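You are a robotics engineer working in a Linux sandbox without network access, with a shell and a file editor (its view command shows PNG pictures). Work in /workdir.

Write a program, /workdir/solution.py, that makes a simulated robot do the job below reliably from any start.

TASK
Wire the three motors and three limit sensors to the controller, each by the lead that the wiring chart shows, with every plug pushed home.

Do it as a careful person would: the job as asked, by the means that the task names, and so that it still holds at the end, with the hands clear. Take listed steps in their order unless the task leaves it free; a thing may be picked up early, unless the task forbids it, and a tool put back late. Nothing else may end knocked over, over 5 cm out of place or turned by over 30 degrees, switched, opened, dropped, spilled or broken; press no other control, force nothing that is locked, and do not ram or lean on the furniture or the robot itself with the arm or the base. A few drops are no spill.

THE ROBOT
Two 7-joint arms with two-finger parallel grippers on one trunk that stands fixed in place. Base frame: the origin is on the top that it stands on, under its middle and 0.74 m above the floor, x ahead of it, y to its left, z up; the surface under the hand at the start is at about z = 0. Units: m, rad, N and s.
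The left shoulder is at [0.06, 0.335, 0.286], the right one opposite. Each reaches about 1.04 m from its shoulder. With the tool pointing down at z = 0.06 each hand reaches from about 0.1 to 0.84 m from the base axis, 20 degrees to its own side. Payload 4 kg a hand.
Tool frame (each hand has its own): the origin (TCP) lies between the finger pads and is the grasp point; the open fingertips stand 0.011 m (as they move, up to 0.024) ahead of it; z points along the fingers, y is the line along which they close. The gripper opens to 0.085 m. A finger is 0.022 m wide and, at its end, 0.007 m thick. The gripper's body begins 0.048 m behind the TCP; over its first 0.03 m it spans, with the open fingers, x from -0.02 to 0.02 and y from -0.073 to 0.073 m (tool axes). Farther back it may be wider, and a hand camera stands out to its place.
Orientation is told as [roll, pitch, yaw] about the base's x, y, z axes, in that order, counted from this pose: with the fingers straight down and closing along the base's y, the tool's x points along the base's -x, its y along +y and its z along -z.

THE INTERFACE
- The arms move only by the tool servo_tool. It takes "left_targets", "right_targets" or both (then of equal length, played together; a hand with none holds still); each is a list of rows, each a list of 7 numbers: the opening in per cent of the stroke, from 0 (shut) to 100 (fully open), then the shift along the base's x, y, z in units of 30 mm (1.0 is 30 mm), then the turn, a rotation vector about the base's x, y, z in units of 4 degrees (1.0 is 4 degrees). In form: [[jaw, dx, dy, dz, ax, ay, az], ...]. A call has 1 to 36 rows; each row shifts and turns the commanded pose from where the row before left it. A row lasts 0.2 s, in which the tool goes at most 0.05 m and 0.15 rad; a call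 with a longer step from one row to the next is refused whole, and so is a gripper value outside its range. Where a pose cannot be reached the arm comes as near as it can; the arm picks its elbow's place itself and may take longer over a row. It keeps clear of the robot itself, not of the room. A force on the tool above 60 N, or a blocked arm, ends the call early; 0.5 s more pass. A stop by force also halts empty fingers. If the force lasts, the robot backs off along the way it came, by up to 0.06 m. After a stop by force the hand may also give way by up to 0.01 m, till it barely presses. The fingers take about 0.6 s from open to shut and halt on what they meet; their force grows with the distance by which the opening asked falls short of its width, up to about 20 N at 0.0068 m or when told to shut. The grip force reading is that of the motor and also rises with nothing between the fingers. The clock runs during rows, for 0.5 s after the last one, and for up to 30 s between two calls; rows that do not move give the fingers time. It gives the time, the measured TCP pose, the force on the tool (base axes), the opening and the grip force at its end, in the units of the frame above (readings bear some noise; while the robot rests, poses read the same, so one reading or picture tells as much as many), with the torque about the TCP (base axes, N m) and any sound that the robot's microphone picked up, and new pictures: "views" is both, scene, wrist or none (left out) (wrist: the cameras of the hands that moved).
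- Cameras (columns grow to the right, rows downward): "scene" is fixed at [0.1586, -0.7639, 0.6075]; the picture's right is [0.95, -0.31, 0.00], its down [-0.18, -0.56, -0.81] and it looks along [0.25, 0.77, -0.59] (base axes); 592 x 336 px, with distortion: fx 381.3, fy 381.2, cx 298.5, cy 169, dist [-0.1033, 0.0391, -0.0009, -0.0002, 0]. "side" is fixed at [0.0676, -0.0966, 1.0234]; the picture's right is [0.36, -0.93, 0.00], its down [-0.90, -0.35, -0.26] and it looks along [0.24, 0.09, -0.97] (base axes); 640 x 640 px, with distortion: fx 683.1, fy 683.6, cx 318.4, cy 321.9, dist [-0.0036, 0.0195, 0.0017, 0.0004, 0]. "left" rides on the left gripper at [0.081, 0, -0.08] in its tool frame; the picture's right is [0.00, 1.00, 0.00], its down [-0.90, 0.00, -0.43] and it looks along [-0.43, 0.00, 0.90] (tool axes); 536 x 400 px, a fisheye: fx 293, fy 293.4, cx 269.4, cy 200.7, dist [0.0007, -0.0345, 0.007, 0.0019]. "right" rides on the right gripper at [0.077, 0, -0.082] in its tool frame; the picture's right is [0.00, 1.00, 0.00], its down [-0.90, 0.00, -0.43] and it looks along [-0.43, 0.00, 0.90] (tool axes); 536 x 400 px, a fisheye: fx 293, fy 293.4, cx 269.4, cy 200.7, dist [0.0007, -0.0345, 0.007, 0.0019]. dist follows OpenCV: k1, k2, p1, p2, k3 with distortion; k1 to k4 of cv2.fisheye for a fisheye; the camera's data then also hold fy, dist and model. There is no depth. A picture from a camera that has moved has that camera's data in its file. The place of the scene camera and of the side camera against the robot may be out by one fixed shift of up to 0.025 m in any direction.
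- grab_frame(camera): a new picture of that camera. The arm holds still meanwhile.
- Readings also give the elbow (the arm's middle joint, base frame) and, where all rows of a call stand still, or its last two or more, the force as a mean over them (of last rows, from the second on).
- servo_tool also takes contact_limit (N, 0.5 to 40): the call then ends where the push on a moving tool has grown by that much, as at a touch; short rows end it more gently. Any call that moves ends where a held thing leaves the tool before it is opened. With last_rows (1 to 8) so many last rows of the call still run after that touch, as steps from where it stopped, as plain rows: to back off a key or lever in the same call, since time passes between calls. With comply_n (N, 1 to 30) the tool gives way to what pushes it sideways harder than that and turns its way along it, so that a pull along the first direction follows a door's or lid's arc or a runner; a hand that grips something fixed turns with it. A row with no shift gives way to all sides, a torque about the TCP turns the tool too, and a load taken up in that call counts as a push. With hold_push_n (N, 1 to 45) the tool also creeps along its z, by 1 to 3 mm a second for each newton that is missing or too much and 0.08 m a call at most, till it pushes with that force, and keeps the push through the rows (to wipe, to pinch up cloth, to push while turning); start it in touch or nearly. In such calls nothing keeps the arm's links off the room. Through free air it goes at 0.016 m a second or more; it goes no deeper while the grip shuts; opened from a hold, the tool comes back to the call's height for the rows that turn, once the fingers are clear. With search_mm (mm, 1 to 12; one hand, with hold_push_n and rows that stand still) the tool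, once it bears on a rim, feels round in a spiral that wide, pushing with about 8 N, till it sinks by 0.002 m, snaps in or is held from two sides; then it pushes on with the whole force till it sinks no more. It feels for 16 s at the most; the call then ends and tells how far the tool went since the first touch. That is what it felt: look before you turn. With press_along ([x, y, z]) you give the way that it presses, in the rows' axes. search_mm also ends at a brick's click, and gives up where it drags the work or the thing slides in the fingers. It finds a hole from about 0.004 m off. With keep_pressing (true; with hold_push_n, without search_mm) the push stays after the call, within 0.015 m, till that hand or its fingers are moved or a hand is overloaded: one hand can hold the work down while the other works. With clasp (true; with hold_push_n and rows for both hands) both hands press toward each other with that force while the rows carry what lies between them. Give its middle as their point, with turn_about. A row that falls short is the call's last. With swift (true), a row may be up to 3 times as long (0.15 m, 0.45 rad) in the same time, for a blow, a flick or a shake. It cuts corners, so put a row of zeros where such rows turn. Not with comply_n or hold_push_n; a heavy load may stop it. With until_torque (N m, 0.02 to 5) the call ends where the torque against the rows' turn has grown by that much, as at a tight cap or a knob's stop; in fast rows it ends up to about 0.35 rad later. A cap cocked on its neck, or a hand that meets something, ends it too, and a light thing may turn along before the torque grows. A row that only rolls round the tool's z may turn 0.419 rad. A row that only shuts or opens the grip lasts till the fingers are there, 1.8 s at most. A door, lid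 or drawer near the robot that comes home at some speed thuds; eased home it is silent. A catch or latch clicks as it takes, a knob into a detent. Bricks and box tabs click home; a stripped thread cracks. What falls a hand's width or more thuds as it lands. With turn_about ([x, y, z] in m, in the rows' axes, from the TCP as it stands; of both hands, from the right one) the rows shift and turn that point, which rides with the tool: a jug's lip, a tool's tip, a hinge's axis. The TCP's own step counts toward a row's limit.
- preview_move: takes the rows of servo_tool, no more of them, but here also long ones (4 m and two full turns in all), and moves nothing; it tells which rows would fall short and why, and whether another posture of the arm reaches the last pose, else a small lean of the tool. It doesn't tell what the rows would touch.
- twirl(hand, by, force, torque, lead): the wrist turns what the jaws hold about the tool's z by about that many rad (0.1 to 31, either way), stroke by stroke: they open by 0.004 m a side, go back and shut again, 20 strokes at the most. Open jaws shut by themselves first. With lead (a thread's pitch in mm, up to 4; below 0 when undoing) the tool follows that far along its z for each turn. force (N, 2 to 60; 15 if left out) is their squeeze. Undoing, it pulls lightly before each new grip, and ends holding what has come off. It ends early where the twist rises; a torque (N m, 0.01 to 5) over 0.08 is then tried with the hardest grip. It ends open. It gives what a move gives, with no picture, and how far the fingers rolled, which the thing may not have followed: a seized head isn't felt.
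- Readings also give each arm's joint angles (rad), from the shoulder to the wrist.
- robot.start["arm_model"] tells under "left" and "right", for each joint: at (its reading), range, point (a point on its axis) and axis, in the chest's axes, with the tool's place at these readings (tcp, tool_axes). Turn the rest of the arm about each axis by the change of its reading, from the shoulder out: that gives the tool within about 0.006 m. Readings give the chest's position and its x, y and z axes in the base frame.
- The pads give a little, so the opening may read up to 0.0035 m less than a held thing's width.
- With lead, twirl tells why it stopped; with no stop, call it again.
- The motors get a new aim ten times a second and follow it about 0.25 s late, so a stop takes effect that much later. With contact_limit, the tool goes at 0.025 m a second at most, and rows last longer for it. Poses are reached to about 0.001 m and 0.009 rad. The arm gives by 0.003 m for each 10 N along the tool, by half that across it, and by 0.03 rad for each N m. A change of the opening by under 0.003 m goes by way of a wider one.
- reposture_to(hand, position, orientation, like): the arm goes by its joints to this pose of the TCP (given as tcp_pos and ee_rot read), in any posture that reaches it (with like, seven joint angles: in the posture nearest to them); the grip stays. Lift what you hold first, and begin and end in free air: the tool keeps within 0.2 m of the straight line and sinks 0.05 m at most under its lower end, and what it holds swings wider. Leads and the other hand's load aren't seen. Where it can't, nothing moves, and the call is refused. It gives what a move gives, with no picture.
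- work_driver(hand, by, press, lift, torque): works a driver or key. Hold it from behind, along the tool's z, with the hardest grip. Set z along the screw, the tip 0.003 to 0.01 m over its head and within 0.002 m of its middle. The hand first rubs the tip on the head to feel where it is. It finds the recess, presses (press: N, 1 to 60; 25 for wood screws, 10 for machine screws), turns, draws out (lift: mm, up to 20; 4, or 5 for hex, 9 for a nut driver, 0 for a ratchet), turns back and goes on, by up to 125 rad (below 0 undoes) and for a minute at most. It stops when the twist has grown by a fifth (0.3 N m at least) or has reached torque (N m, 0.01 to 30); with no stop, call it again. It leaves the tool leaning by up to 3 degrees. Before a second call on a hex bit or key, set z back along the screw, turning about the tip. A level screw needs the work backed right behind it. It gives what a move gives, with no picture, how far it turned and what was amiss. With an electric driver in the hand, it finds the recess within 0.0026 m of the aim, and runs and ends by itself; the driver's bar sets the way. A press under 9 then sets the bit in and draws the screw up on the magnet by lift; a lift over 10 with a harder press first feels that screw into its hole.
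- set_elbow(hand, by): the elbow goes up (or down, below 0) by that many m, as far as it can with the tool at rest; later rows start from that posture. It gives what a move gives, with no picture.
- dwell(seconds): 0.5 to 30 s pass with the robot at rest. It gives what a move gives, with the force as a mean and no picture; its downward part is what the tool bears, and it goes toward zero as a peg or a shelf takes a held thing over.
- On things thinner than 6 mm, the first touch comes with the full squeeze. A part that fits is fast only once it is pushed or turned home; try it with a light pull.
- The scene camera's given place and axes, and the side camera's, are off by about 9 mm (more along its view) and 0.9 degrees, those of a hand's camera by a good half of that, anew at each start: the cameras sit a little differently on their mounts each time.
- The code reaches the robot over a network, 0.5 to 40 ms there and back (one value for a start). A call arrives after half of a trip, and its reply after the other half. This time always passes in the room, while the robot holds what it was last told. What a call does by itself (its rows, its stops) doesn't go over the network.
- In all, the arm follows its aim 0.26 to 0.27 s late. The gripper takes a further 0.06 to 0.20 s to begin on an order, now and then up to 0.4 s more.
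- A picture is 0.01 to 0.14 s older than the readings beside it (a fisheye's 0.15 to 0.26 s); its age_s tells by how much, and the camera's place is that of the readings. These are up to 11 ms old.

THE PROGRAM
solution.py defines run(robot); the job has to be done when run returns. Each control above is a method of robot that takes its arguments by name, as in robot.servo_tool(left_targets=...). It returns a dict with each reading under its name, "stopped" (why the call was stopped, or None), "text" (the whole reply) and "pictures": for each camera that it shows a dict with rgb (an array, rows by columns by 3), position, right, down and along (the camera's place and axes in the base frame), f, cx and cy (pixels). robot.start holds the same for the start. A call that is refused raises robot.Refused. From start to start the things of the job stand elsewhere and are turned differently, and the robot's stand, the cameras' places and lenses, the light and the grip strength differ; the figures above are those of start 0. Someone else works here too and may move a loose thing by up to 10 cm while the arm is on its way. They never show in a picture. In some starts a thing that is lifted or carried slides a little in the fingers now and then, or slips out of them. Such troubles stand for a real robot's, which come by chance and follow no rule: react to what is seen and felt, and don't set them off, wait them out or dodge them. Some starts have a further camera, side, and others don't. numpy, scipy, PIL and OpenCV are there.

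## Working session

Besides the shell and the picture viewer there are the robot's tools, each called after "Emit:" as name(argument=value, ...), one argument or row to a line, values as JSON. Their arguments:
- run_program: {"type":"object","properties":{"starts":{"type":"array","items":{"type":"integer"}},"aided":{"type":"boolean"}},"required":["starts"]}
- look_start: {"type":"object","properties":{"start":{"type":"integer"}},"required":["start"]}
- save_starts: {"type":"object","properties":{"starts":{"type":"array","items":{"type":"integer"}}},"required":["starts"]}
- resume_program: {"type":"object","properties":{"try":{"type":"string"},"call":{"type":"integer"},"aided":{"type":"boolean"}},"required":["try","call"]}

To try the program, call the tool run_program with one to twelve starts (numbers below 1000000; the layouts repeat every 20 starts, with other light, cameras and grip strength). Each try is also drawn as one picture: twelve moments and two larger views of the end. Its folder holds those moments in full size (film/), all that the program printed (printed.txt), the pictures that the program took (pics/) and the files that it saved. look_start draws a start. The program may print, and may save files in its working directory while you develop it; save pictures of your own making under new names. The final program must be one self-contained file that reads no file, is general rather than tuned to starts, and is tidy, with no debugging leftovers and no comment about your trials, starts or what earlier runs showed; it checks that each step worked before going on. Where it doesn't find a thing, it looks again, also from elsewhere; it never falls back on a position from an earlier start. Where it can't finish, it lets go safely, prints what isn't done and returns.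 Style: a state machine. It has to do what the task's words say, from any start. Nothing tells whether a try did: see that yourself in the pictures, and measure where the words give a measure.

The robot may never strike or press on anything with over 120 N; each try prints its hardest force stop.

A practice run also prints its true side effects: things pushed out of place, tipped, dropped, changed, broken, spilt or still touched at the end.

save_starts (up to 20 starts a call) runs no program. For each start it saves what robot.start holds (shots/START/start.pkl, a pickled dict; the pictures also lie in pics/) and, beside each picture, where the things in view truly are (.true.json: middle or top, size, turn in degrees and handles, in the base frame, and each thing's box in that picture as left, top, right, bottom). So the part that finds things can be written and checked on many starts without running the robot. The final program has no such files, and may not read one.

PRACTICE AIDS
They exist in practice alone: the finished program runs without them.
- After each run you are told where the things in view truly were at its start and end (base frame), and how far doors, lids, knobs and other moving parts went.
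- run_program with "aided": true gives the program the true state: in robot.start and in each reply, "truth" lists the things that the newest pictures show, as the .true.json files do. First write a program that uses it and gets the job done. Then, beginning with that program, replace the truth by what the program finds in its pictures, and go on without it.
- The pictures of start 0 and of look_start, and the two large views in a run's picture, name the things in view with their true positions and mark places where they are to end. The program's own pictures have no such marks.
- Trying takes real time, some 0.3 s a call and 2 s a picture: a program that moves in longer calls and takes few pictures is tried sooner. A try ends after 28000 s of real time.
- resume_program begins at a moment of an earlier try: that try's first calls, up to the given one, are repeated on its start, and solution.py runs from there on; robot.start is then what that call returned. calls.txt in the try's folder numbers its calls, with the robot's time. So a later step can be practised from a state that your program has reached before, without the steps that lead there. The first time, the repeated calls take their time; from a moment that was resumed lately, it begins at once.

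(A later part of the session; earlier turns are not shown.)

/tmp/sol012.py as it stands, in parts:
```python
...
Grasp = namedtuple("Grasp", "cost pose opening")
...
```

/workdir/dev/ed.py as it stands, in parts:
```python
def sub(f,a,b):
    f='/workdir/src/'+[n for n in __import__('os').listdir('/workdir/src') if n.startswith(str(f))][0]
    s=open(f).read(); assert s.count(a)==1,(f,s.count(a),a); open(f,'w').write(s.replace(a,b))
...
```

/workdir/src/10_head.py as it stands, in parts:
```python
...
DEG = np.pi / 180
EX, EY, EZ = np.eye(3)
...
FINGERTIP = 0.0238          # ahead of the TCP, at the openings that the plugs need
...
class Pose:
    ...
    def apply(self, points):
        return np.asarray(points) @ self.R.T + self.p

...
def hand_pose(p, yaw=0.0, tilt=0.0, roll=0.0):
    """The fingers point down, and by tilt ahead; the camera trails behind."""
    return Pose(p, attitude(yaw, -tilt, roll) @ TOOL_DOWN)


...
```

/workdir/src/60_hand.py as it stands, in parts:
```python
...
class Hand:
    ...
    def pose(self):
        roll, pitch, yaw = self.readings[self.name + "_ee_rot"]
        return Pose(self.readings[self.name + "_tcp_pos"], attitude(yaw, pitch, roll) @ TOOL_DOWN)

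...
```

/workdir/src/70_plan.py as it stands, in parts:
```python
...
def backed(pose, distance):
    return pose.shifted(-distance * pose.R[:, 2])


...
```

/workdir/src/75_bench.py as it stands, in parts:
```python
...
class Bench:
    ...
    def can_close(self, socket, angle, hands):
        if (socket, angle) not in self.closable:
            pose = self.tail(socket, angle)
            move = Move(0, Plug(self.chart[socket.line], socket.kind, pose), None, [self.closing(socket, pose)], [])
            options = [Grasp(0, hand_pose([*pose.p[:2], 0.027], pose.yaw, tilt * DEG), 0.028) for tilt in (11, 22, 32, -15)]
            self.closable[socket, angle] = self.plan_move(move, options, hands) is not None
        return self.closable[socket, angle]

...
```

```bash
cd /workdir; cat src/10_head.py src/50_arm.py src/60_hand.py; cat dev/t51.py
```

```text
"""Wires three motors and three limit sensors to the controller, as the wiring chart shows.

The hand cameras are calibrated on the sockets and the chart is read. Then one plug after the
other is found, picked up, measured in the fingers, pushed home and checked. A plug that cannot
be taken where it lies is first moved to a better place. Lengths are in m, angles in rad.
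"""
from collections import Counter, namedtuple
from enum import Enum
from itertools import permutations, product

import cv2
import numpy as np
from scipy.ndimage import maximum_filter1d
from scipy.optimize import least_squares
from scipy.sparse import csr_matrix
from scipy.sparse.csgraph import dijkstra
from scipy.spatial import cKDTree
from scipy.spatial.transform import Rotation

DEG = np.pi / 180
EX, EY, EZ = np.eye(3)
HANDS = ("left", "right")

# The two kinds of plug: a coloured body with a metal tip in front and a black boot behind.
PlugKind = namedtuple("PlugKind", "width height tip_length cable")
BLADE = PlugKind(width=0.018, height=0.016, tip_length=0.013, cable=0.006)
PIN = PlugKind(width=0.014, height=0.014, tip_length=0.010, cable=0.0045)
BODY_LENGTH, BOOT_LENGTH, CABLE_LENGTH = 0.032, 0.010, 0.35
BOOT_WIDTHS = (0.0098, 0.0066)
TINTS = {"red": (2, 0.62), "yellow": (46, 0.75), "green": (131, 0.54), "blue": (222, 0.62), "purple": (279, 0.45)}
COLOURS = (*TINTS, "white")     # a tint is a hue in degrees and a saturation

# The sockets lie in one upright plane that faces the robot. Offsets run along y from the
# controller's middle; greys are those of the face, the rim and the opening; line is the chart's.
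Socket = namedtuple("Socket", "name offset kind greys line on_controller")
MOTOR_GREYS, CONTROLLER_GREYS, SENSOR_GREYS = (40, 110, 27), (68, 135, 32), (140, 140, 45)
SOCKETS = (
    [Socket(f"{a} MOTOR", 0.297 - 0.066 * i, BLADE, MOTOR_GREYS, i, False) for i, a in enumerate("XYZ")]
    + [Socket(f"MOTORS {a}", 0.1 - 0.04 * i, BLADE, CONTROLLER_GREYS, i, True) for i, a in enumerate("XYZ")]
    + [Socket(f"LIMITS {a}", -0.02 - 0.04 * i, PIN, CONTROLLER_GREYS, 3 + i, True) for i, a in enumerate("XYZ")]
    + [Socket(f"{a} LIMIT", -0.167 - 0.06 * i, PIN, SENSOR_GREYS, 3 + i, False) for i, a in enumerate("XYZ")]
)
SOCKET_HEIGHT, DEVICE_HEIGHT, DEVICE_DEPTH = 0.033, 0.078, 0.06
SOCKET_PLAY = 0.0007        # a plug rests so far below its opening's middle
ROW_SPAN = (-0.312, 0.327)
CHART_FOOT, CHART_LEAN = 0.083, 30 * DEG        # the chart's board stands behind the devices
CHART_TOP_LINE, CHART_PITCH = 0.253, 0.0315     # measured up along the board

STROKE = 0.085
FINGER_THICKNESS, FINGER_WIDTH = 0.007, 0.022
FINGERTIP = 0.0238          # ahead of the TCP, at the openings that the plugs need
TOOL_DOWN = np.diag([-1.0, 1.0, -1.0])
JOINT_SPEED = 0.35          # rad/s, when the arm goes by its joints


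# ---------------------------------------------------------------- geometry

def turn(axis, angle):
    """Rotation matrices about a base axis (0, 1 or 2), for one angle or an array of them."""
    c, s = np.cos(angle), np.sin(angle)
    i, j = (axis + 1) % 3, (axis + 2) % 3
    m = np.zeros(np.shape(angle) + (3, 3))
    m[..., axis, axis], m[..., i, i], m[..., j, j], m[..., j, i], m[..., i, j] = 1, c, c, s, -s
    return m


def attitude(yaw=0.0, pitch=0.0, roll=0.0):
    return turn(2, yaw) @ turn(1, pitch) @ turn(0, roll)


def rotvec(matrix):
    return Rotation.from_matrix(matrix).as_rotvec()


def from_rotvec(vector):
    return Rotation.from_rotvec(vector).as_matrix()


def wrap(angle):
    return (angle + np.pi) % (2 * np.pi) - np.pi


def norm(v):
    return np.linalg.norm(v, axis=-1)


def ramp(value, start, end):
    """0 up to the start, 1 from the end on."""
    return np.clip((value - start) / (end - start), 0, 1)


def unit(v):
    return v / np.maximum(norm(v), 1e-12)[..., None]


class Pose:
    """A place p and axes R (columns)."""

    def __init__(self, p, R):
        self.p, self.R = np.array(p, float), np.array(R, float)

    def __matmul__(self, other):
        return Pose(self.p + self.R @ other.p, self.R @ other.R)

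    def inverse(self):
        return Pose(-self.R.T @ self.p, self.R.T)

    def shifted(self, shift):
        return Pose(self.p + shift, self.R)

    def apply(self, points):
        return np.asarray(points) @ self.R.T + self.p

    @property
    def yaw(self):
        return np.arctan2(self.R[1, 0], self.R[0, 0])


def hand_pose(p, yaw=0.0, tilt=0.0, roll=0.0):
    """The fingers point down, and by tilt ahead; the camera trails behind."""
    return Pose(p, attitude(yaw, -tilt, roll) @ TOOL_DOWN)


def seat(row, socket):
    """The pose of a plug that is home in a socket."""
    return row @ Pose([-BODY_LENGTH / 2, socket.offset, 0], np.eye(3))


class View:
    """One picture of a hand camera (a fisheye) with the pose it was taken from."""

    def __init__(self, picture, pose=None):
        self.picture, self.rgb = picture, np.ascontiguousarray(picture["rgb"][..., :3])
        self.pose = pose or self.stated_pose(picture)
        self.focal = np.array([picture["f"], picture.get("fy", picture["f"])])
        self.centre = np.array([picture["cx"], picture["cy"]])
        self.lens = np.r_[np.asarray(picture["dist"], float)[3::-1], 1.0]

    @staticmethod
    def stated_pose(picture):
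        u, _, v = np.linalg.svd(np.array([picture["right"], picture["down"], picture["along"]]).T)
        return Pose(picture["position"], u @ v)

    def project(self, points):
        q = (np.asarray(points) - self.pose.p) @ self.pose.R
        r = np.hypot(q[..., 0], q[..., 1]) + 1e-12
        angle = np.minimum(np.arctan2(r, q[..., 2]), 1.6)
        return q[..., :2] * (angle * np.polyval(self.lens, angle ** 2) / r)[..., None] * self.focal + self.centre

    def rays(self, pixels):
        m = (np.asarray(pixels, float) - self.centre) / self.focal
        angle = d = norm(m) + 1e-12
        for _ in range(6):
            angle = d / np.polyval(self.lens, angle ** 2)
        return np.concatenate([m * (np.sin(angle) / d)[..., None], np.cos(angle)[..., None]], -1) @ self.pose.R.T

    def on_level(self, pixels, z):
        rays = self.rays(pixels)
        return self.pose.p + rays * ((z - self.pose.p[2]) / np.minimum(rays[..., 2], -1e-3))[..., None]

    def inside(self, pixels, border=4):
        height, width = self.rgb.shape[:2]
        u, v = pixels[..., 0], pixels[..., 1]
        return ((u > border) & (u < width - border) & (v > border) & (v < height - border)
                & (norm((pixels - self.centre) / self.focal) < 1.01))

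    def sample(self, points, image=None):
        """The image's values where a 2-D array of points is seen."""
        pixels = self.project(points).astype(np.float32)
        return cv2.remap(self.rgb if image is None else image, pixels[..., 0], pixels[..., 1], cv2.INTER_LINEAR)


def grid(origin, across, down, columns, rows):
    return (np.asarray(origin, float) + np.arange(columns)[None, :, None] * across
            + np.arange(rows)[:, None, None] * down)


def best_match(scores):
    """Column and row (with fractions) and height of the highest score; None at the border."""
    row, column = np.unravel_index(scores.argmax(), scores.shape)
    if not (0 < row < scores.shape[0] - 1 and 0 < column < scores.shape[1] - 1):
        return None

    def vertex(a, b, c):
        return (a - c) / (2 * (a - 2 * b + c) - 1e-9)
    return (column + vertex(*scores[row, column - 1:column + 2]),
            row + vertex(*scores[row - 1:row + 2, column]), scores[row, column])


def correlate(image, template):
    return cv2.matchTemplate(image.astype(np.float32), template.astype(np.float32), cv2.TM_CCOEFF_NORMED)
# ---------------------------------------------------------------- the arms and the room

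def hand_outline(opening):
    """Points on the fingers and their links, in the tool frame."""
    heights, known = [0.0, 0.016, 0.032, 0.039, 0.046, 0.054, 0.062, 0.072, 0.083, 0.094], [0, 0.032, 0.046, 0.072, 0.094]
    half_x = np.interp(heights, [0.03, 0.05, 0.07], [FINGER_WIDTH / 2, 0.014, 0.02])
    half_y = np.interp(heights, known, np.array([FINGER_THICKNESS, 0.015, 0.032, 0.057, 0.064])
                       + np.array([1, 1, 1, 0.15, 0.15]) * opening / 2)
    return np.array([[i * x, j * y, FINGERTIP - h] for x, y, h in zip(half_x, half_y, heights)
                     for i in (-1, 0, 1) for j in (-1, 0, 1)])


def zyz_angles(R):
    """Both sets of z-y-z angles of rotation matrices: (2, n, 3)."""
    first = np.stack([np.arctan2(R[:, 1, 2], R[:, 0, 2]), np.arccos(np.clip(R[:, 2, 2], -1, 1)),
                      np.arctan2(R[:, 2, 1], -R[:, 2, 0])], -1)
    return np.array([first, first * [1, -1, 1] + [np.pi, 0, np.pi]])


def steps(start, goals, shift=0.04, angle=0.13):
    """Poses at short steps along straight lines through the goals."""
    poses = []
    for goal in goals:
        d, w = goal.p - start.p, rotvec(goal.R @ start.R.T)
        count = int(max(norm(d) / shift, norm(w) / angle)) + 1
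        poses += [Pose(start.p + d * k / count, from_rotvec(w * k / count) @ start.R) for k in range(1, count + 1)]
        start = goal
    return poses


class Arm:
    """The kinematics of one arm, for many postures at once."""
    # Balls (x, y, z, radius in the tool frame) round the gripper's body, the wrist and the cameras.
    HAND_BALLS = np.array([[0, 0, -0.1, 0.045], [0, 0, -0.16, 0.052], [0, 0, -0.23, 0.06],
                           [0.08, 0, -0.09, 0.028], [0.055, 0, -0.16, 0.048]])
    UPPER_ARM, FOREARM = ((0.35, 0.05), (0.7, 0.058), (1.0, 0.072)), ((0.35, 0.055), (0.7, 0.055), (1.0, 0.065))

    def __init__(self, model, chest):
        self.at, self.limits = np.array(model["at"]), np.array(model["range"]).T
        self.points, self.axes = chest.apply(model["point"]), unit(np.array(model["axis"]) @ chest.R.T)
        self.crosses = np.array([np.cross(np.eye(3), axis) for axis in self.axes])
        self.tool = chest @ Pose(model["tcp"], np.array(model["tool_axes"]).T)
        points, axes, tcp, self.upright_tool = self.chain(np.zeros(7))
        self.signs = np.sign(axes[np.arange(7), [2, 1] * 3 + [2]])
        self.shoulder = points[1]
        self.lengths = np.diff([points[1, 2], points[3, 2], points[5, 2], tcp[2]])

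    def chain(self, q):
        """The joints' points and axes and the tool's place and axes."""
        R, shift, points, axes = np.broadcast_to(np.eye(3), q.shape[:-1] + (3, 3)), 0.0, [], []
        for i, cross in enumerate(self.crosses):
            points.append(R @ self.points[i] + shift)
            axes.append(R @ self.axes[i])
            angle = (q[..., i] - self.at[i])[..., None, None]
            R = R @ (np.eye(3) + np.sin(angle) * cross + (1 - np.cos(angle)) * (cross @ cross))
            shift = points[-1] - R @ self.points[i]
        return np.stack(points, -2), np.stack(axes, -2), R @ self.tool.p + shift, R @ self.tool.R

    def follow(self, q, poses):
        """The postures that the servo's least joint motion leads to: (poses, n, 7)."""
        track = []
        for pose in poses:
            points, axes, tcp, R = self.chain(q)
            jacobian = np.concatenate([np.cross(axes, tcp[:, None] - points), axes], -1)
            error = np.concatenate([pose.p - tcp, rotvec(pose.R @ R.swapaxes(1, 2))], -1)[..., None]
            q = q + (jacobian @ np.linalg.solve(jacobian.swapaxes(1, 2) @ jacobian + 1e-5 * np.eye(6), error))[..., 0]
            track.append(q)
        return np.array(track)

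    def reaches(self, pose):
        """Whether the wrist is neither too near to the shoulder nor too far from it."""
        upper, fore, hand = self.lengths
        span = norm(pose.p - hand * pose.R[:, 2] - self.shoulder)
        return np.sqrt(upper ** 2 + fore ** 2 + 2 * upper * fore * np.cos(self.limits[1, 3] - 0.06)) < span < upper + fore - 0.02

    def postures(self, pose):
        """Postures that reach a pose, with the elbow at many places above the arm."""
        if not self.reaches(pose):
            return np.zeros((0, 7))
        upper, fore, hand = self.lengths
        span = pose.p - hand * pose.R[:, 2] - self.shoulder
        along = (upper ** 2 - fore ** 2 + span @ span) / (2 * norm(span))
        side = unit(np.cross(span, EZ))
        swivel = np.arange(-85, 90, 10)[:, None] * DEG
        elbow = along * unit(span) + np.sqrt(upper ** 2 - along ** 2) * (
            np.cos(swivel) * np.cross(side, unit(span)) + np.sin(swivel) * side)
        a, b = unit(elbow), unit(span - elbow)
        hinge = unit(np.cross(a, b))
        shoulders = zyz_angles(np.stack([np.cross(hinge, a), hinge, a], -1))
        wrists = zyz_angles(np.stack([np.cross(hinge, b), hinge, b], 1) @ pose.R @ self.upright_tool.T)
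        bend = np.arccos(np.sum(a * b, -1))[:, None]
        q = np.concatenate([np.hstack([s, bend, w]) for s in shoulders for w in wrists]) * self.signs
        q = wrap(self.follow(wrap(q), [pose] * 3)[-1])
        return q[self.slack(q) > 0]

    def slack(self, q):
        """How far the joints are from their ends, less a margin."""
        return (np.minimum(q - self.limits[0], self.limits[1] - q) * [1, 1, 1, 3, 1, 1, 1]).min(-1) - 0.1

    def sway(self, q):
        """How far the balls may stray from their foreseen places. The servo swings the elbow, most where the wrist is straight."""
        shares = [f for f, _ in self.UPPER_ARM] + [1 - f for f, _ in self.FOREARM] + [0] * len(self.HAND_BALLS)
        return (0.015 + 0.035 * ramp(abs(q[..., 5:6]), 0.9, 0.45)) * shares

    def balls(self, q):
        """Centres and radii of balls round the arm, and the tool's place and axes."""
        points, _, tcp, R = self.chain(q)
        shoulder, elbow, wrist = (points[..., i, :] for i in (1, 3, 5))
        centres = ([shoulder + f * (elbow - shoulder) for f, _ in self.UPPER_ARM]
                   + [elbow + f * (wrist - elbow) for f, _ in self.FOREARM]
                   + [tcp + R @ ball[:3] for ball in self.HAND_BALLS])
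        radii = [r for _, r in self.UPPER_ARM + self.FOREARM] + list(self.HAND_BALLS[:, 3])
        return np.stack(centres, -2), np.array(radii), tcp, R


class Room:
    """The things that the hands and arms keep clear of, as boxes."""

    def __init__(self, face, middle, edge, columns):
        self.face, self.middle, self.edge, self.columns = face, middle, edge, columns       # the arms stand on these
        self.row = Pose([face, middle, SOCKET_HEIGHT], np.eye(3))
        right, left = middle + np.array(ROW_SPAN)
        far = 9.0
        self.boxes = np.array([
            [[face, right, -far], [face + DEVICE_DEPTH, left, DEVICE_HEIGHT]],
            [[face + 0.016, right, -far], [face + DEVICE_DEPTH, left, 0.105]],     # shafts and plungers
            [[face + 0.075, -far, -far], [far, left, 0.1]],                        # the chart's foot
            [[face + 0.12, -far, -far], [far, left, 0.3]],
            [[face + 0.25, -far, -far], [far, far, far]],                          # the walls
            [[-far, edge, -far], [far, far, far]],
            [[0.08, -far, -far], [far, right - 0.09, 0.04]],                       # other work on the table
            [[face + 0.03, -far, -far], [far, right - 0.07, 0.3]],
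            [[-0.06, -0.04, -far], [0.06, 0.04, 1.1]],                             # the robot's mast
        ])
        self.filled = set()     # the sockets with a plug in them

    def distance(self, points):
        plugs = [[[self.face - 0.045, self.middle + s.offset - 0.009, -1], [self.face, self.middle + s.offset + 0.009, 0.041]]
                 for s in self.filled]
        boxes = np.concatenate([self.boxes, np.reshape(plugs, (-1, 2, 3))])
        beyond = np.maximum(boxes[:, 0] - points[..., None, :], points[..., None, :] - boxes[:, 1])
        return (norm(np.maximum(beyond, 0)) + np.minimum(beyond.max(-1), 0)).min(-1)

    def hand_gap(self, tcp, R, opening):
        """The room left round the fingers and their links."""
        return self.distance(tcp[..., None, :] + hand_outline(opening) @ R.swapaxes(-1, -2)).min(-1)
# ---------------------------------------------------------------- moving a hand

class Hitch(Exception):
    """A step did not go as planned."""


def raised(pose):
    """The pose, or one above it that is clear of the leads and the devices."""
    return pose.shifted(max(0.17 - pose.p[2], 0) * EZ)


class Hand:
    """One arm with its gripper and camera. Both hands share the newest readings."""

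    def __init__(self, robot, name, readings):
        self.robot, self.name, self.readings = robot, name, readings
        chest = Pose(readings["chest position"], np.array(readings["chest axes"]).T)
        self.arm = Arm(robot.start["arm_model"][name], chest)
        self.opening = min(self.width, STROKE)
        self.mount = Pose(np.zeros(3), np.eye(3))     # corrects the camera's stated pose
        self.row = None                               # the sockets' pose, as this camera has it
        self.parked = self.q                          # its posture while the other hand works
        self.other = self.room = None
        self.random = np.random.default_rng(0)

    @property
    def pose(self):
        roll, pitch, yaw = self.readings[self.name + "_ee_rot"]
        return Pose(self.readings[self.name + "_tcp_pos"], attitude(yaw, pitch, roll) @ TOOL_DOWN)

    @property
    def q(self):
        return np.array(self.readings[self.name + "_joint angles"])

    @property
    def width(self):
        return self.readings[self.name + "_gripper_width"]

    @property
    def holds(self):
        return self.opening == 0 and self.width > 0.008

    def view(self):
        """The picture that came with the last move."""
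        picture = self.readings["pictures"][self.name]
        return View(picture, View.stated_pose(picture) @ self.mount)

    def glide(self, *goals, opening=None, rest=0, step=0.04, **options):
        """Goes in straight lines through the goals and rests for some rows. Tells why it was stopped."""
        if opening is not None:
            self.opening = opening
        jaw, poses = 100 * self.opening / STROKE, [self.pose] + steps(self.pose, goals, step)
        rows = [[jaw, *(b.p - a.p) / 0.03, *rotvec(b.R @ a.R.T) / (4 * DEG)] for a, b in zip(poses, poses[1:])]
        rows = np.array(rows + [[jaw, 0, 0, 0, 0, 0, 0]] * rest, float).tolist()
        for first in range(0, len(rows), 36):
            self.readings.update(self.robot.servo_tool(**{self.name + "_targets": rows[first:first + 36]}, **options))
            if self.readings["stopped"] or not self.is_at(poses[:first + 37][-1]):
                break
        return self.readings["stopped"]

    def is_at(self, pose):
        return norm(self.pose.p - pose.p) < 0.012 and norm(rotvec(self.pose.R @ pose.R.T)) < 0.06

    def arrives(self, *goals, **options):
        """A glide through free air. It falls short where the robot would meet itself."""
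        stopped = self.glide(*goals, **options)
        if stopped:
            raise Hitch(f"the {self.name} hand was {stopped.split(';')[0]}")
        return not goals or self.is_at(goals[-1])

    def move(self, *goals, **options):
        if not self.arrives(*goals, **options):
            raise Hitch(f"the {self.name} hand fell short")

    def settle(self, goal, tolerance):
        for _ in range(3):
            if norm(goal.p - self.pose.p) < tolerance:
                break
            self.move(Pose(self.pose.p + 0.85 * (goal.p - self.pose.p), goal.R), rest=1)

    def look(self, *goals):
        self.arrives(*goals, rest=4, views="wrist")
        return self.view()

    def gaps(self, q, opening):
        """The room left round the arm, and round the fingers and a lead that hangs from them, in these postures."""
        centres, radii, tcp, R = self.arm.balls(q)
        others, other_radii, other_tcp, _ = self.other.arm.balls(self.other.parked)
        columns = [self.other.arm.shoulder * [1, 1, f] for f in (0.3, 0.65, 1.0)]
        others, other_radii = np.vstack([others, other_tcp, *columns]), np.r_[other_radii, 0.08, 0.06, 0.06, 0.07]
        to_other = norm(np.concatenate([centres, tcp[..., None, :]], -2)[..., None, :] - others) - other_radii
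        to_other = (to_other.min(-1) - np.r_[radii, 0.07]).min(-1) - 0.02
        to_column = (norm(centres[..., 6:, :2] - self.arm.shoulder[:2]) - radii[6:] - 0.06
                     + np.maximum(centres[..., 6:, 2] - self.arm.shoulder[2], 0)).min(-1)
        to_room = (np.minimum(self.room.distance(centres), centres[..., 2] - 0.02) - radii).min(-1)
        to_wall = (self.room.edge - centres[..., 1] - radii - self.arm.sway(q)).min(-1)
        tail = tcp + 0.06 * R[..., 0] * [1, 1, 0] - 0.4 * EZ
        to_tail = np.minimum(self.room.distance(tail), tail[..., 2]) if self.holds else np.inf
        return np.minimum.reduce([to_other, to_column, to_room, to_wall]), np.minimum(self.room.hand_gap(tcp, R, opening), to_tail)

    def strain(self, q, poses, opening):
        """A cost for serving the poses from each of the postures q; infinite where it cannot be done."""
        track = np.concatenate([q[None], self.arm.follow(q, steps(poses[0], poses))])
        slack = self.arm.slack(track).min(0)
        fit = (slack > 0) & (abs(np.diff(track, axis=0)).max((0, 2)) < 0.4)
        cost = np.full(len(q), np.inf)
        if fit.any():
            gap = self.gaps(track[:, fit], opening)[0].min(0)
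            cost[fit] = np.where(gap > 0, 0.6 / (slack[fit] + 0.1) + 0.1 / (abs(gap) + 0.02), np.inf)
        return cost

    def can_serve(self, poses, opening):
        """Whether the servo gets through the poses from the present posture, with a part of the margins left."""
        track = self.arm.follow(self.q[None], steps(self.pose, poses))
        return self.arm.slack(track).min() > -0.06 and self.gaps(track, opening)[0].min() > -0.01

    def ways(self, poses, opening):
        """Postures at the first pose from which the servo gets through all the poses: (cost, posture), best first."""
        if not all(self.arm.reaches(pose) for pose in poses):
            return []
        q = self.arm.postures(poses[0])
        if len(q) == 0:
            return []
        cost = self.strain(q, poses, opening) + abs(q - self.q).max(-1) / JOINT_SPEED
        return [(cost[i], q[i]) for i in np.argsort(cost) if np.isfinite(cost[i])]

    def passable(self, track):
        """Which of these tracks of postures (steps, n, 7) keep clear, as far as their ends do."""
        tcp = self.arm.chain(track)[2]
        clear = tcp[..., 2].min(0) > np.minimum(tcp[0, :, 2], tcp[-1, :, 2]).clip(max=0.12) - 0.012
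        for gap in self.gaps(track, STROKE / 2):
            ends = np.minimum(np.minimum(gap[0], gap[-1]), 0.02)
            clear &= (gap.min(0) > ends - 0.004)
        return clear & (self.arm.slack(track[1:]).min(0) > -0.05)

    def swings(self, start, goal):
        """Which of these straight ways in joint space the robot may take."""
        shares = np.linspace(0, 1, 13)[:, None, None]
        track = start + shares * (goal - start)
        tcp = self.arm.chain(track)[2]
        clear = ((norm(tcp - tcp[0] - shares * (tcp[-1] - tcp[0])).max(0) < 0.16)
                 & (tcp[..., 2].min(0) > np.minimum(tcp[0, :, 2], tcp[-1, :, 2]) - 0.035))
        if clear.any():
            clear[clear] = self.passable(track[:, clear])
        return clear

    def route(self, goal):
        """Postures by which the arm gets to a posture; None where no way is found."""
        start = self.q[None]
        if self.swings(start, goal[None])[0]:
            return [goal]
        for spread in (0.15, 0.3, 0.6):
            via = start + self.random.uniform(0.1, 0.9, (500, 1)) * (goal - start) + spread * self.random.normal(size=(500, 7))
            via = via[self.arm.slack(via) > 0]
            via = via[(np.minimum(*self.gaps(via, STROKE)) > 0.02) & (self.arm.chain(via)[2][:, 2] > 0.12)]
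            via = via[np.argsort(abs(via - start).max(-1) + abs(via - goal).max(-1))[:150]]
            early, late = self.swings(start, via), self.swings(via, goal[None])
            if (early & late).any():
                return [via[early & late][0], goal]
            pairs = np.reshape(list(product(via[early][:12], via[late][:12])), (-1, 2, 7))
            pairs = pairs[self.swings(pairs[:, 0], pairs[:, 1])]
            if len(pairs):
                return [*pairs[0], goal]
        return None

    def draw_in(self):
        """Swings the elbow clear of what it is too near to. The tool stays where it is."""
        if self.gaps(self.q, STROKE)[0] < -0.005:
            q = self.arm.postures(self.pose)
            q = q[(self.gaps(q, STROKE)[0] > 0.005) & (abs(q - self.q).max(-1) < 1.0)]
            q = q[self.swings(self.q[None], q)] if len(q) else q
            if len(q):
                dbg("draw in", self.gaps(self.q, STROKE)[0])  #DEV
                self.reposture(q[abs(q - self.q).max(-1).argmin()])

    def travel(self, poses, opening, **options):
        """Goes to the first pose, in a posture from which the servo gets through the others. Tells whether it could."""
        self.draw_in()
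        ways = self.ways(poses, opening)
        for goals in ([poses[0]], [raised(self.pose), raised(poses[0]), poses[0]]) if ways else ():
            track = np.concatenate([self.q[None, None], self.arm.follow(self.q[None], steps(self.pose, goals))])
            if (abs(np.diff(track, axis=0)).max() < 0.4 and self.passable(track)[0]
                    and self.strain(track[-1], poses, opening)[0] < ways[0][0]):
                if self.arrives(*goals, opening=opening, **options) and self.can_serve(poses, opening):
                    return True
                break
        for _, goal in ways[:5]:
            route = self.route(goal)
            if route and self.opening > STROKE / 2 > opening:
                self.glide(opening=opening, rest=1)
            if route and all(map(self.reposture, route)):
                self.move(poses[0], opening=opening)
                return True
        return False

    def go_to(self, poses, opening):
        """Travels to the first of the poses; where that is cramped, by way of the free air before the robot."""
        if self.travel(poses, opening):
            return True
        for x, share in ((0.42, 0.3), (0.35, -0.2), (0.45, -0.6)):
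            stage = Pose([x, share * self.arm.shoulder[1], 0.3], poses[0].R)
            if self.travel([stage, raised(poses[0]), *poses], opening):
                self.move(raised(poses[0]), poses[0])
                return True
        return False

    def reposture(self, q):
        """Goes to a posture by the joints. Tells whether the robot took the order."""
        _, _, tcp, R = self.arm.chain(q)
        angles = Rotation.from_matrix(R @ TOOL_DOWN).as_euler("xyz")
        try:
            self.readings.update(self.robot.reposture_to(hand=self.name, position=tcp.tolist(),
                                                         orientation=angles.tolist(), like=q.tolist()))
        except self.robot.Refused:
            return False
        if self.readings["stopped"]:
            raise Hitch(f"the {self.name} arm was stopped ({self.readings['stopped']})")
        return True

    def park(self):
        """Goes up and out of the other hand's way."""
        side = min(0.9 * self.arm.shoulder[1], self.room.edge - 0.2)
        places = [(0.3, 0.58, 25), (0.42, 0.55, 12), (0.42, 0.46, 12)]
        if side < 0.8 * self.arm.shoulder[1] and side > 0:      # too near to the wall to lean back
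            del places[0]
        if not any(self.go_to([hand_pose([x, side, z], yaw * DEG, tilt * DEG)], self.opening)
                   for (x, z, tilt), yaw in product(places, (0, 40, -40))):
            raise Hitch(f"the {self.name} arm finds no way to its rest")
        self.parked = self.q
from t36 import *
import sys
S={}
for run in (24,23,22,19):
    for d in glob.glob(f'/workdir/runs/{run:03d}_*'):
        if os.path.exists(d+'/rec.pkl') and os.path.getsize(d+'/rec.pkl')>1e6: S.setdefault(int(d.split('start')[1])%20,(run,int(d.split('start')[1])))
print(sorted(S))
for l in map(int,sys.argv[1:]):
    if l not in S: continue
    run,st=S[l]; T=Try(run,st); n=int(re.search(r'\[(\d+) \d+s\] survey',T.log)[1])
    T,W=revive(run,st,n,n,T); b=W.bench; H=(W.hand,W.hand.other); t=time.time()
    print('layout',l,end=' '); p=b.next_plan(H); m=p.move
    print('    ->',p.hand.name,'rake' if isinstance(m,Stroke) else (m.plug.colour,m.goals[0].socket and m.goals[0].socket.name),'%.1f'%p.cost,'t %.1f'%(time.time()-t))
    if l in (0,2,5,6,7,8,10,16,19): print('    ',' '.join(s.name.replace(' ','')+':'+''.join({True:'#',False:'.',None:' '}[b.closable.get((s,a))] for a in range(37,99,7)) for s in SOCKETS))
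```

```bash
cd /workdir/dev; cat ed.py build.sh; cat > p2.py <<'EOF'
from ed import *
sub('75', "options = [Grasp(0, hand_pose([*pose.p[:2], 0.027], pose.yaw, tilt * DEG), 0.028) for tilt in (11, 22, 32, -15)]",
 "spot = pose.apply(-0.004 * EX) * [1, 1, 0.5]\n            options = [Grasp(0, backed(hand_pose(spot, pose.yaw, tilt * DEG), FINGERTIP), 0.028) for tilt in (11, 22, 32, -15)]")
EOF
python3 p2.py; ./build.sh; python3 t51.py 0 2 5 6 7 8 10 16 19 9
```

```text
def sub(f,a,b):
    f='/workdir/src/'+[n for n in __import__('os').listdir('/workdir/src') if n.startswith(str(f))][0]
    s=open(f).read(); assert s.count(a)==1,(f,s.count(a),a); open(f,'w').write(s.replace(a,b))
def between(f,a,b,new):
    f='/workdir/src/'+[n for n in __import__('os').listdir('/workdir/src') if n.startswith(str(f))][0]
    s=open(f).read(); i=s.index(a); j=s.index(b,i+len(a)) if b else len(s); open(f,'w').write(s[:i]+new+s[j:])
#!/bin/bash
# usage: build.sh (dev build) | build.sh final
cd /workdir
python3 - "$@" <<'P'
import sys,glob
final='final' in sys.argv
parts=[open(f).read().strip('\n') for f in sorted(glob.glob('src/*.py'))+[a for a in sys.argv[1:] if a!='final']+([] if final else ['dev/rec.py'])]
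text='\n\n\n'.join(parts)+'\n'
if final: text=''.join(l for l in text.splitlines(True) if not l.rstrip().endswith('#DEV'))
open('solution.py','w').write(text)
P
python3 -m py_compile solution.py && wc -l solution.py
1898 solution.py
[0, 1, 2, 3, 4, 5, 6, 7, 8, 9, 10, 12, 13, 14, 15, 16, 17, 18, 19]
layout 0 harm [('g', np.float64(4.7), [np.float64(0.5), np.float64(1.0)], ''), ('r', np.float64(6.1), [np.float64(0.2), np.float64(0.5)], ''), ('b', np.float64(4.5), [np.float64(0.0), np.float64(0.0)], ''), ('p', np.float64(6.6), [np.float64(1.4), np.float64(1.5)], ''), ('y', np.float64(6.0), [np.float64(0.0), np.float64(0.7)], ''), ('w', np.float64(4.0), [np.float64(0.0), np.float64(0.0)], '')]
    -> right ('white', 'Z LIMIT') 0.0 t 27.4
     XMOTOR:######### YMOTOR:######### ZMOTOR:######### MOTORSX:...###### MOTORSY:######### MOTORSZ:######### LIMITSX:....##### LIMITSY:....##### LIMITSZ:.......#  XLIMIT:######### YLIMIT:######### ZLIMIT:#########
layout 2 harm [('g', np.float64(3.4), [np.float64(0.9), np.float64(1.8)], ''), ('r', np.float64(6.1), [np.float64(0.4), np.float64(0.4)], ''), ('b', np.float64(4.6), [np.float64(0.3), np.float64(0.3)], ''), ('p', np.float64(4.7), [np.float64(0.4)], ''), ('y', np.float64(5.0), [np.float64(1.3), np.float64(3.0)], ''), ('w', np.float64(6.0), [np.float64(0.0), np.float64(0.8)], '')]
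    -> right ('green', 'X MOTOR') 0.9 t 24.9
     XMOTOR:######### YMOTOR:######### ZMOTOR:######### MOTORSX:....##### MOTORSY:....##### MOTORSZ:....##### LIMITSX:######### LIMITSY:#..###### LIMITSZ:....####  XLIMIT:######### YLIMIT:######### ZLIMIT:#########
layout 5 harm [('g', np.float64(3.1), [np.float64(0.3), np.float64(0.8)], ''), ('r', np.float64(4.7), [np.float64(0.4)], ''), ('b', np.float64(5.7), [np.float64(0.5)], ''), ('p', np.float64(3.6), [np.float64(1.5)], ''), ('y', np.float64(3.2), [np.float64(0.4), np.float64(1.4)], ''), ('w', np.float64(4.1), [np.float64(0.3), np.float64(3.3)], '')]
    -> left ('green', 'X MOTOR') 0.3 t 17.4
     XMOTOR:....##### YMOTOR:...###### ZMOTOR:.######## MOTORSX:......### MOTORSY:......... MOTORSZ:......... LIMITSX:######### LIMITSY:######### LIMITSZ:########  XLIMIT:.....#### YLIMIT:######### ZLIMIT:#########
layout 6 harm [('g', np.float64(4.6), [np.float64(0.4), np.float64(0.4)], ''), ('r', np.float64(7.3), [np.float64(0.7), np.float64(3.1)], ''), ('b', np.float64(4.7), [np.float64(0.4), np.float64(0.8)], ''), ('p', np.float64(4.6), [np.float64(0.3), np.float64(1.3)], ''), ('w', np.float64(6.1), [np.float64(0.1), np.float64(2.9)], '')]
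    -> left ('purple', 'LIMITS X') 0.3 t 16.2
     XMOTOR:...###### YMOTOR:..####### ZMOTOR:######### MOTORSX:.....#### MOTORSY:......### MOTORSZ:......### LIMITSX:######### LIMITSY:######### LIMITSZ:########  XLIMIT:#..###### YLIMIT:######### ZLIMIT:#########
layout 7 harm [('g', np.float64(11.1), [np.float64(0.3)], 'b'), ('r', np.float64(14.1), [np.float64(0.1)], 'b'), ('b', np.float64(4.7), [np.float64(0.5)], ''), ('p', np.float64(4.5), [np.float64(0.0), np.float64(1.5)], ''), ('y', np.float64(5.7), [np.float64(0.5)], ''), ('w', np.float64(16.3), [np.float64(4.4)], 'y')]
    -> left ('purple', 'LIMITS X') 0.0 t 16.8
     XMOTOR:........# YMOTOR:......... ZMOTOR:......... MOTORSX:######### MOTORSY:.######## MOTORSZ:..####### LIMITSX:..####### LIMITSY:######### LIMITSZ:########  XLIMIT:......... YLIMIT:.....###. ZLIMIT:.....####
layout 8 harm [('g', np.float64(4.3), [np.float64(3.3), np.float64(3.5)], ''), ('r', np.float64(6.1), [np.float64(0.3)], ''), ('b', np.float64(6.1), [np.float64(0.1), np.float64(0.1)], ''), ('p', np.float64(14.1), [np.float64(0.1), np.float64(4.6)], 'y'), ('y', np.float64(7.1), [np.float64(0.3)], ''), ('w', np.float64(13.3), [np.float64(0.6), np.float64(0.8)], 'y')]
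    -> left ('green', 'MOTORS X') 3.3 t 18.3
     XMOTOR:.......## YMOTOR:.....#### ZMOTOR:.######## MOTORSX:...###### MOTORSY:....##### MOTORSZ:.....#### LIMITSX:######### LIMITSY:######### LIMITSZ:########  XLIMIT:....##### YLIMIT:######### ZLIMIT:#########
layout 10 harm [('g', np.float64(9.1), [np.float64(8.9), np.float64(9.8)], ''), ('r', np.float64(6.0), [np.float64(0.1)], ''), ('b', np.float64(7.1), [np.float64(0.3)], ''), ('p', np.float64(4.5), [np.float64(0.0), np.float64(1.1)], ''), ('y', np.float64(4.1), [np.float64(0.1), np.float64(0.1)], ''), ('w', np.float64(6.4), [np.float64(2.3), np.float64(5.3)], '')]
    -> left ('yellow', 'LIMITS Y') 0.1 t 17.1
     XMOTOR:......... YMOTOR:......... ZMOTOR:......... MOTORSX:.######## MOTORSY:..####### MOTORSZ:....##### LIMITSX:######### LIMITSY:######### LIMITSZ:########  XLIMIT:.....##.. YLIMIT:.....#### ZLIMIT:.....####
layout 16 harm [('g', np.float64(4.6), [np.float64(0.3), np.float64(1.1)], ''), ('r', np.float64(6.0), [np.float64(0.0)], ''), ('b', np.float64(6.2), [np.float64(0.4), np.float64(0.4)], ''), ('p', np.float64(12.6), [np.float64(0.1), np.float64(0.1)], 'y'), ('y', np.float64(3.9), [np.float64(2.3)], ''), ('w', np.float64(12.7), [np.float64(0.4), np.float64(0.9)], 'y')]
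    -> left ('yellow', 'LIMITS Y') 2.3 t 14.4
     XMOTOR:.......## YMOTOR:.......## ZMOTOR:.......## MOTORSX:######### MOTORSY:..####### MOTORSZ:...###### LIMITSX:######### LIMITSY:######### LIMITSZ:########  XLIMIT:...###### YLIMIT:....##### ZLIMIT:....#####
layout 19 harm [('g', np.float64(4.6), [np.float64(0.3), np.float64(1.9)], ''), ('r', np.float64(6.1), [np.float64(0.1), np.float64(16.3)], ''), ('b', np.float64(5.6), [np.float64(0.1), np.float64(0.1)], ''), ('p', np.float64(4.5), [np.float64(0.0), np.float64(0.7)], ''), ('w', np.float64(5.7), [np.float64(0.6), np.float64(2.4)], '')]
    -> left ('purple', 'LIMITS X') 0.0 t 13.7
     XMOTOR:######### YMOTOR:.......## ZMOTOR:.......## MOTORSX:######### MOTORSY:######### MOTORSZ:.######## LIMITSX:.######## LIMITSY:######### LIMITSZ:########  XLIMIT:......### YLIMIT:...###### ZLIMIT:....#####
layout 9 harm [('g', np.float64(4.6), [np.float64(0.3), np.float64(0.6)], ''), ('r', np.float64(7.6), [np.float64(0.2), np.float64(0.2)], ''), ('b', np.float64(7.1), [np.float64(0.3), np.float64(1.9)], ''), ('p', np.float64(7.0), [np.float64(0.0), np.float64(0.0)], ''), ('w', np.float64(5.6), [np.float64(0.1), np.float64(0.1)], '')]
    -> right ('green', 'X MOTOR') 0.3 t 21.2
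```

```bash
cd /workdir/dev; cat ../src/40_leads.py; cat rec.py; cat t36.py; grep -m2 "survey \[" ../runs/02[234]_start{206,229,219}/log.txt | cut -c1-260
```

```text
# ---------------------------------------------------------------- tracing leads

Plug = namedtuple("Plug", "colour kind pose")
# A lead's line of points (x, y) runs from end to end, and starts at a socket if it is in one. Its
# plugs are the loose ones seen at the two ends; its covers, the colours of leads that lie on it.
Lead = namedtuple("Lead", "colour kind line plugs covers")


def heading(v):
    return np.arctan2(v[..., 1], v[..., 0])


def arc_lengths(line):
    return np.r_[0, np.cumsum(norm(np.diff(line, axis=0)))]


def resampled(line, count):
    arcs = arc_lengths(line)
    return np.transpose([np.interp(np.linspace(0, arcs[-1], count), arcs, values) for values in line.T])


def nearest(points, others):
    """The distance from each of the points to the nearest of the others."""
    return cKDTree(others).query(points)[0] if len(others) else np.full(np.shape(points)[:-1], np.inf)


class Table:
    """The leads' colours on the table in front of the devices, gathered from one sight or more."""
    STEP, SHAPE = 0.002, (441, 225)

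    def __init__(self, sight):
        self.room, self.overview = sight.room, sight
        self.low = np.array([self.room.face - 0.452, self.room.middle - 0.42])
        self.points = grid([*self.low, 0.005], self.STEP * EX, self.STEP * EY, *self.SHAPE[::-1])
        self.seen = np.zeros(self.SHAPE, bool)
        self.levels = {name: np.zeros(self.SHAPE) for name in (*COLOURS, "black")}
        self.plugs = {colour: [] for colour in COLOURS}
        cells = np.arange(self.seen.size).reshape(self.SHAPE)
        self.links = np.hstack([[a.ravel(), b.ravel()] for a, b in (
            (cells[1:], cells[:-1]), (cells[:, 1:], cells[:, :-1]),
            (cells[1:, 1:], cells[:-1, :-1]), (cells[1:, :-1], cells[:-1, 1:]))])

    def add(self, sight, kinds):
        """Takes in what is new in a sight, and its plugs of the given colours and kinds."""
        fresh = sight.view.inside(sight.view.project(self.points)) & ~self.seen
        self.seen |= fresh
        for name, level in self.levels.items():
            level[fresh] = sight.level(name, self.points)[fresh].clip(0, 1)
        for colour, kind in kinds.items():
            self.plugs[colour] += find_plugs(sight, colour, kind, self.low, self.points[-1, -1, :2])

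    def cells(self, points):
        columns, rows = np.rint((np.asarray(points)[..., :2] - self.low) / self.STEP).astype(int).T
        return np.ravel_multi_index((rows, columns), self.SHAPE, mode="clip")

    def trace(self, colour, start, goals):
        """Follows a cable from a point: its line, and which of the goals it ends at (or None)."""
        places, anything = self.points[..., :2].reshape(-1, 2), np.max(list(self.levels.values()), axis=0)
        toll = (1 + 3 * (1 - self.levels[colour] / 0.7).clip(0) + 12 * (1 - anything / 0.6).clip(0)).ravel()
        (a, b), first = self.links, self.cells(start)
        graph = csr_matrix((norm(places[a] - places[b]) * (toll[a] + toll[b]) / 2, (a, b)), (len(toll),) * 2)
        costs, before = dijkstra(graph, directed=False, indices=first, return_predecessors=True)
        before[first] = first
        lengths, hop = norm(places - places[before]), before
        for _ in range(9):
            lengths, hop = lengths + lengths[hop], hop[hop]
        gains = lengths - 0.25 * costs          # grows along the colour, and falls over the bare table
        ends = [self.cells(goal) for goal in goals]
        found = next((i for i, end in enumerate(ends) if gains[end] > gains.max() - 0.06), None)
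        path = [gains.argmax() if found is None else ends[found]]
        while path[-1] != first:
            path.append(before[path[-1]])
        return places[path[::-1] + path[:1]], found

    def lead(self, colour, kind, seats):
        """The lead of a colour, which has plugs in these seats; None where it is not seen."""
        view = self.overview.view
        boots = [view.on_level(view.project(seat.apply(-(BODY_LENGTH / 2 + BOOT_LENGTH) * EX)), 0.005) for seat in seats]
        if len(boots) == 2:
            return Lead(colour, kind, self.trace(colour, boots[0], boots[1:])[0], (None, None), set())
        seen = [(score, pose) for score, pose in sorted(self.plugs[colour], key=lambda plug: -plug[0])
                if score > 0.2 and all(norm(np.cross(seat.p - pose.p, unit(view.pose.p - pose.p))) > 0.018 for seat in seats)]
        for first in [(0, Pose(boots[0], np.eye(3)))] if boots else seen[:3]:
            others = [plug for plug in seen if norm(plug[1].p - first[1].p) > 0.03]
            line, found = self.trace(colour, first[1].p, [pose.p for _, pose in others])
            length = arc_lengths(line)[-1]
            if boots or length > 0.2:
                ends = ((first, line), ((0, None) if found is None else others[found], line[::-1]))
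                plugs = [Plug(colour, kind, self.outward(pose, points))
                         if score > (0.25 if length > 0.35 else 0.45) else None for (score, pose), points in ends]
                return Lead(colour, kind, line, plugs, set())
        return None

    @staticmethod
    def outward(pose, line):
        """A plug's pose with its tip away from the line that starts at it."""
        backward = (line[:13][-1] - line[0]) @ pose.R[:2, 0] > 0
        return Pose(pose.p, turn(2, np.pi * backward) @ pose.R)

    def leads(self, kinds, seats):
        """The leads that are seen, by colour. Where two cross, the colour of the lower one breaks off."""
        def hidden(lead, other):
            cells = self.cells(lead.line[nearest(lead.line, other.line) < 0.011])
            return (self.levels[other.colour] - self.levels[lead.colour]).ravel()[cells].max(initial=0)
        leads = list(filter(None, (self.lead(colour, kind, seats[colour]) for colour, kind in kinds.items())))
        for lead, other in permutations(leads, 2):
            if hidden(lead, other) > np.clip(hidden(other, lead), 0.2, 0.6):
                lead.covers.add(other.colour)
        return {lead.colour: lead for lead in leads}

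    def shows_plug(self, colour, seat):
        """Whether the overview has this colour on top of a seat."""
        top = seat.apply(grid([-0.012, -0.003, 0.007], 0.003 * EX, 0.002 * EY, 6, 4))
        return self.overview.view.sample(top, self.overview.strength(colour)).mean() > 0.45


import pickle as _pk, time as _tm, traceback as _tb, builtins as _bi
_run = run
_REC = None
def six(P):
    return '(' + ' '.join(f'{v:.1f}' for v in P.p * 1000) + ' | ' + ' '.join(f'{v:.1f}' for v in Rotation.from_matrix(P.R).as_euler('xyz', degrees=True)) + ')'
def _draw(img, view, pose, kind, k=1, col=(255, 0, 255), off=(0, 0)):
    pts, n, w, b = plug_outline(kind, (view.pose.p - pose.p) @ pose.R)
    for u in view.project(pose.apply(pts)):
        cv2.circle(img, tuple(((u - off + 0.5) * k * 16 - 8).astype(int)), 16, col, -1, cv2.LINE_AA, 4)
def dbg(*a, sights=None, plug=None, survey=None, leads=(), plan=None):
    r = _REC
    if r is None: return
    np.set_printoptions(precision=4, suppress=True, linewidth=250, legacy='1.25')
    _bi.print(f'[{r.n} {r.t:.0f}s]', *[round(float(x), 4) if isinstance(x, (float, np.floating)) else x for x in a], file=r.log, flush=True)
    if sights:
        v = sights[-1].view; c = v.project(plug.pose.p).round().astype(int); h = 70
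        im = cv2.resize(cv2.getRectSubPix(v.rgb, (2 * h + 1, 2 * h + 1), (float(np.clip(c[0], 0, 535)), float(np.clip(c[1], 0, 399)))), None, fx=2, fy=2, interpolation=cv2.INTER_CUBIC)
        _draw(im, v, plug.pose, plug.kind, 2, off=c - h)
        cv2.putText(im, f'{r.n} {a[0]} {a[1]}', (3, 14), 0, 0.5, (255, 255, 0), 1, cv2.LINE_AA)
        r.k += 1; cv2.imwrite(f'd_{r.n:04d}_{r.k:03d}_{a[0]}.jpg', im[..., ::-1])
    global _IM, _U
    if survey:
        room = survey.room; P = grid([room.face + 0.03, room.middle + 0.46, 0.007], -0.001 * EY, -0.001 * EX, 920, 420)
        _IM = im = survey.view.sample(P)
        _U = u = lambda q: np.stack([(room.middle + 0.46 - q[..., 1]) * 1000, (room.face + 0.03 - q[..., 0]) * 1000], -1).round().astype(np.int32)
        for i, l in enumerate(leads):
            cv2.polylines(im, [u(l.line)], False, (0, 0, 0), 1, cv2.LINE_AA)
            for p in l.plugs:
                if p: cv2.arrowedLine(im, tuple(u(p.pose.p)), tuple(u(p.pose.apply([0.04, 0, 0]))), (255, 0, 255), 1, cv2.LINE_AA)
            if l.covers: cv2.putText(im, l.colour[0] + '<' + ''.join(c[0] for c in l.covers), (90 + i * 110, 410), 0, 0.8, (255, 255, 255), 2, cv2.LINE_AA)
        cv2.putText(im, f'{r.n}', (3, 410), 0, 0.9, (255, 255, 0), 2, cv2.LINE_AA)
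        r.sn = r.n; cv2.imwrite(f's_{r.n:04d}.jpg', im[..., ::-1])
    if plan:
        m = plan.move
        a, b = (m.spot.p, m.spot.apply(m.length * EY)) if isinstance(m, Stroke) else (m.plug.pose.p, m.goals[0].pose.p)
        cv2.arrowedLine(_IM, tuple(_U(a)), tuple(_U(b)), (255, 128, 0) if isinstance(m, Stroke) else (0, 255, 255), 2, cv2.LINE_AA, 0, 0.08)
        if not isinstance(m, Stroke) and m.summits: cv2.circle(_IM, tuple(_U(m.goals[0].pivot)), 8, (0, 255, 255), 2); cv2.drawMarker(_IM, tuple(_U(plan.poses[-1].p)), (255, 255, 0), 1, 14, 2)
        cv2.putText(_IM, f'{plan.hand.name[0]} {plan.cost:.1f}', (780, 410), 0, 0.9, (0, 255, 255), 2, cv2.LINE_AA)
        cv2.imwrite(f's_{r.sn:04d}.jpg', _IM[..., ::-1])
        _bi.print('      ', 'rake ' + m.colour if isinstance(m, Stroke) else f'{m.plug.colour} to {m.goals[0].socket.name if m.goals[0].socket else "table"} {"UNPLUG " * bool(m.source)}move {m.cost:.1f} goal {m.goals[0].cost:.1f} grasp {plan.grasp.cost:.1f}', file=r.log, flush=True)
class _Rec:
    def __init__(s, robot):
        s.r = robot; s.start = robot.start; s.Refused = robot.Refused; s.f = open('rec.pkl', 'wb'); s.n = 0; s.t = 0; s.k = 0
        s.log = open('log.txt', 'w')
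        _pk.dump(('start', {}, dict(robot.start)), s.f)
    def __getattr__(s, name):
        def call(**k):
            s.n += 1
            try: r = getattr(s.r, name)(**k)
            except s.Refused as e:
                _pk.dump((name, k, str(e)), s.f); s.f.flush(); dbg('REFUSED', name, e); raise
            s.t = r.get('t', s.t)
            heard = [l for l in r.get('text', '').split('\n') if 'heard' in l]
            if heard or r.get('stopped'): dbg('   ', name, heard, (r.get('stopped') or '')[:90])
            _pk.dump((name, k, dict(r)), s.f); s.f.flush()
            return r
        return call
def run(robot):
    global print, _REC
    _REC = rec = _Rec(robot); t0 = _tm.time()
    def print(*a):
        dbg('PRINT', *a)
        if not str(a[0]).endswith('plug in') and 'chart shows' not in str(a[0]): _bi.print(f'[{rec.n}]', *[str(x)[:1500 if 'Trace' in str(x) else 110] for x in a])
    try: _run(rec)
    except Exception: print(_tb.format_exc())
    print(f'sim {rec.t:.0f} real {_tm.time() - t0:.0f} cpu {_tm.process_time():.0f}')
from lib import *
def revive(run,st,nsurvey,n,T=None):
    T=T or Try(run,st)
    class Rb:
        start=T.R[0][2]
        class Refused(Exception): pass
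    W=Wiring(Rb)
    for k in range(1,n+1):
        if isinstance(T.R[k][2],dict): W.readings.update(T.R[k][2])
    for h in (W.left,W.right): 
        h.row,h.mount=T.cal[h.name]; o=h.other.name
        ks=[k for k in range(1,n+1) if isinstance(T.R[k][2],dict) and (o+'_targets' in T.R[k][1] or T.R[k][1].get('hand')==o)]
        h.parked=np.array(T.R[ks[-1] if ks else 0][2][h.name+'_joint angles'])
    W.set_room(*T.row.p[:2],T.edge); W.room.filled=T.room(n).filled
    W.bench=Bench(W.room,CH); h,s=T.sight(nsurvey); s.room=W.room; W.hand=getattr(W,h)
    t=Table(s); t.add(s,{c:W.bench.kinds[c] for c in W.bench.wanted()}); W.bench.update(t)
    return T,W
if __name__=='__main__':
    T,W=revive(22,92,636,645)
    W.plan=W.bench.next_plan((W.hand,W.hand.other)); print(W.plug.colour,six(W.plug.pose))
    W.grip=W.hand.pose.inverse()@W.plug.pose
    for sgn in (1,-1):
        t=time.time(); print(W.find_refuge(np.array([60,-60,50,-50])*DEG*sgn),six(W.plan.move.goal),time.time()-t)
    # survey poses
    for s,(face,middle) in sorted(ROWS.items()):
        if s not in (0,2,5,6,7,8,10,16,19): continue
        rb=Fake(s); room=Room(face,middle,middle+0.46,COLS); H=hands(rb,room)
        for h in H.values(): h.park()
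        print(s,[''.join(h.name[0] for h in H.values() if any(h.ways([hand_pose([face-b,middle+a,z],y*DEG,t*DEG)],0.03) for y in (0,15,-15))) for b,a,z,t in ((0.17, 0, 0.35, 0), (0.12, 0.17, 0.22, 0), (0.12, -0.17, 0.22, 0),(0.19, 0.15, 0.26, -22), (0.19, -0.15, 0.26, -22))])
../runs/023_start206/log.txt:[20 47s] survey [('g', 0.41, 2, ''), ('r', 0.41, 2, 'w'), ('b', 0.41, 2, ''), ('p', 0.41, 2, ''), ('y', 0.4, 2, ''), ('w', 0.43, 2, '')]
../runs/023_start206/log.txt:[39 87s] survey [('g', 0.41, 2, ''), ('r', 0.41, 2, 'w'), ('b', 0.41, 2, ''), ('p', 0.41, 2, ''), ('y', 0.4, 2, ''), ('w', 0.43, 2, '')]
../runs/024_start229/log.txt:[15 37s] survey [('g', 0.42, 2, ''), ('r', 0.42, 2, ''), ('b', 0.42, 2, 'g'), ('p', 0.43, 2, 'b'), ('y', 0.4, 2, ''), ('w', 0.42, 2, 'b')]
../runs/024_start229/log.txt:[40 97s] survey [('g', 0.42, 2, ''), ('r', 0.42, 2, ''), ('b', 0.43, 2, 'g'), ('p', 0.43, 2, 'b'), ('y', 0.4, 2, ''), ('w', 0.43, 2, 'b')]
../runs/023_start219/log.txt:[22 51s] survey [('g', 0.42, 2, ''), ('r', 0.42, 2, ''), ('b', 0.42, 2, 'w'), ('p', 0.41, 2, ''), ('y', 0.41, 2, ''), ('w', 0.43, 2, 'p')]
../runs/023_start219/log.txt:[35 78s] survey [('g', 0.42, 2, ''), ('r', 0.42, 2, ''), ('b', 0.42, 2, 'w'), ('p', 0.42, 2, ''), ('y', 0.4, 2, ''), ('w', 0.44, 2, 'p')]
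```

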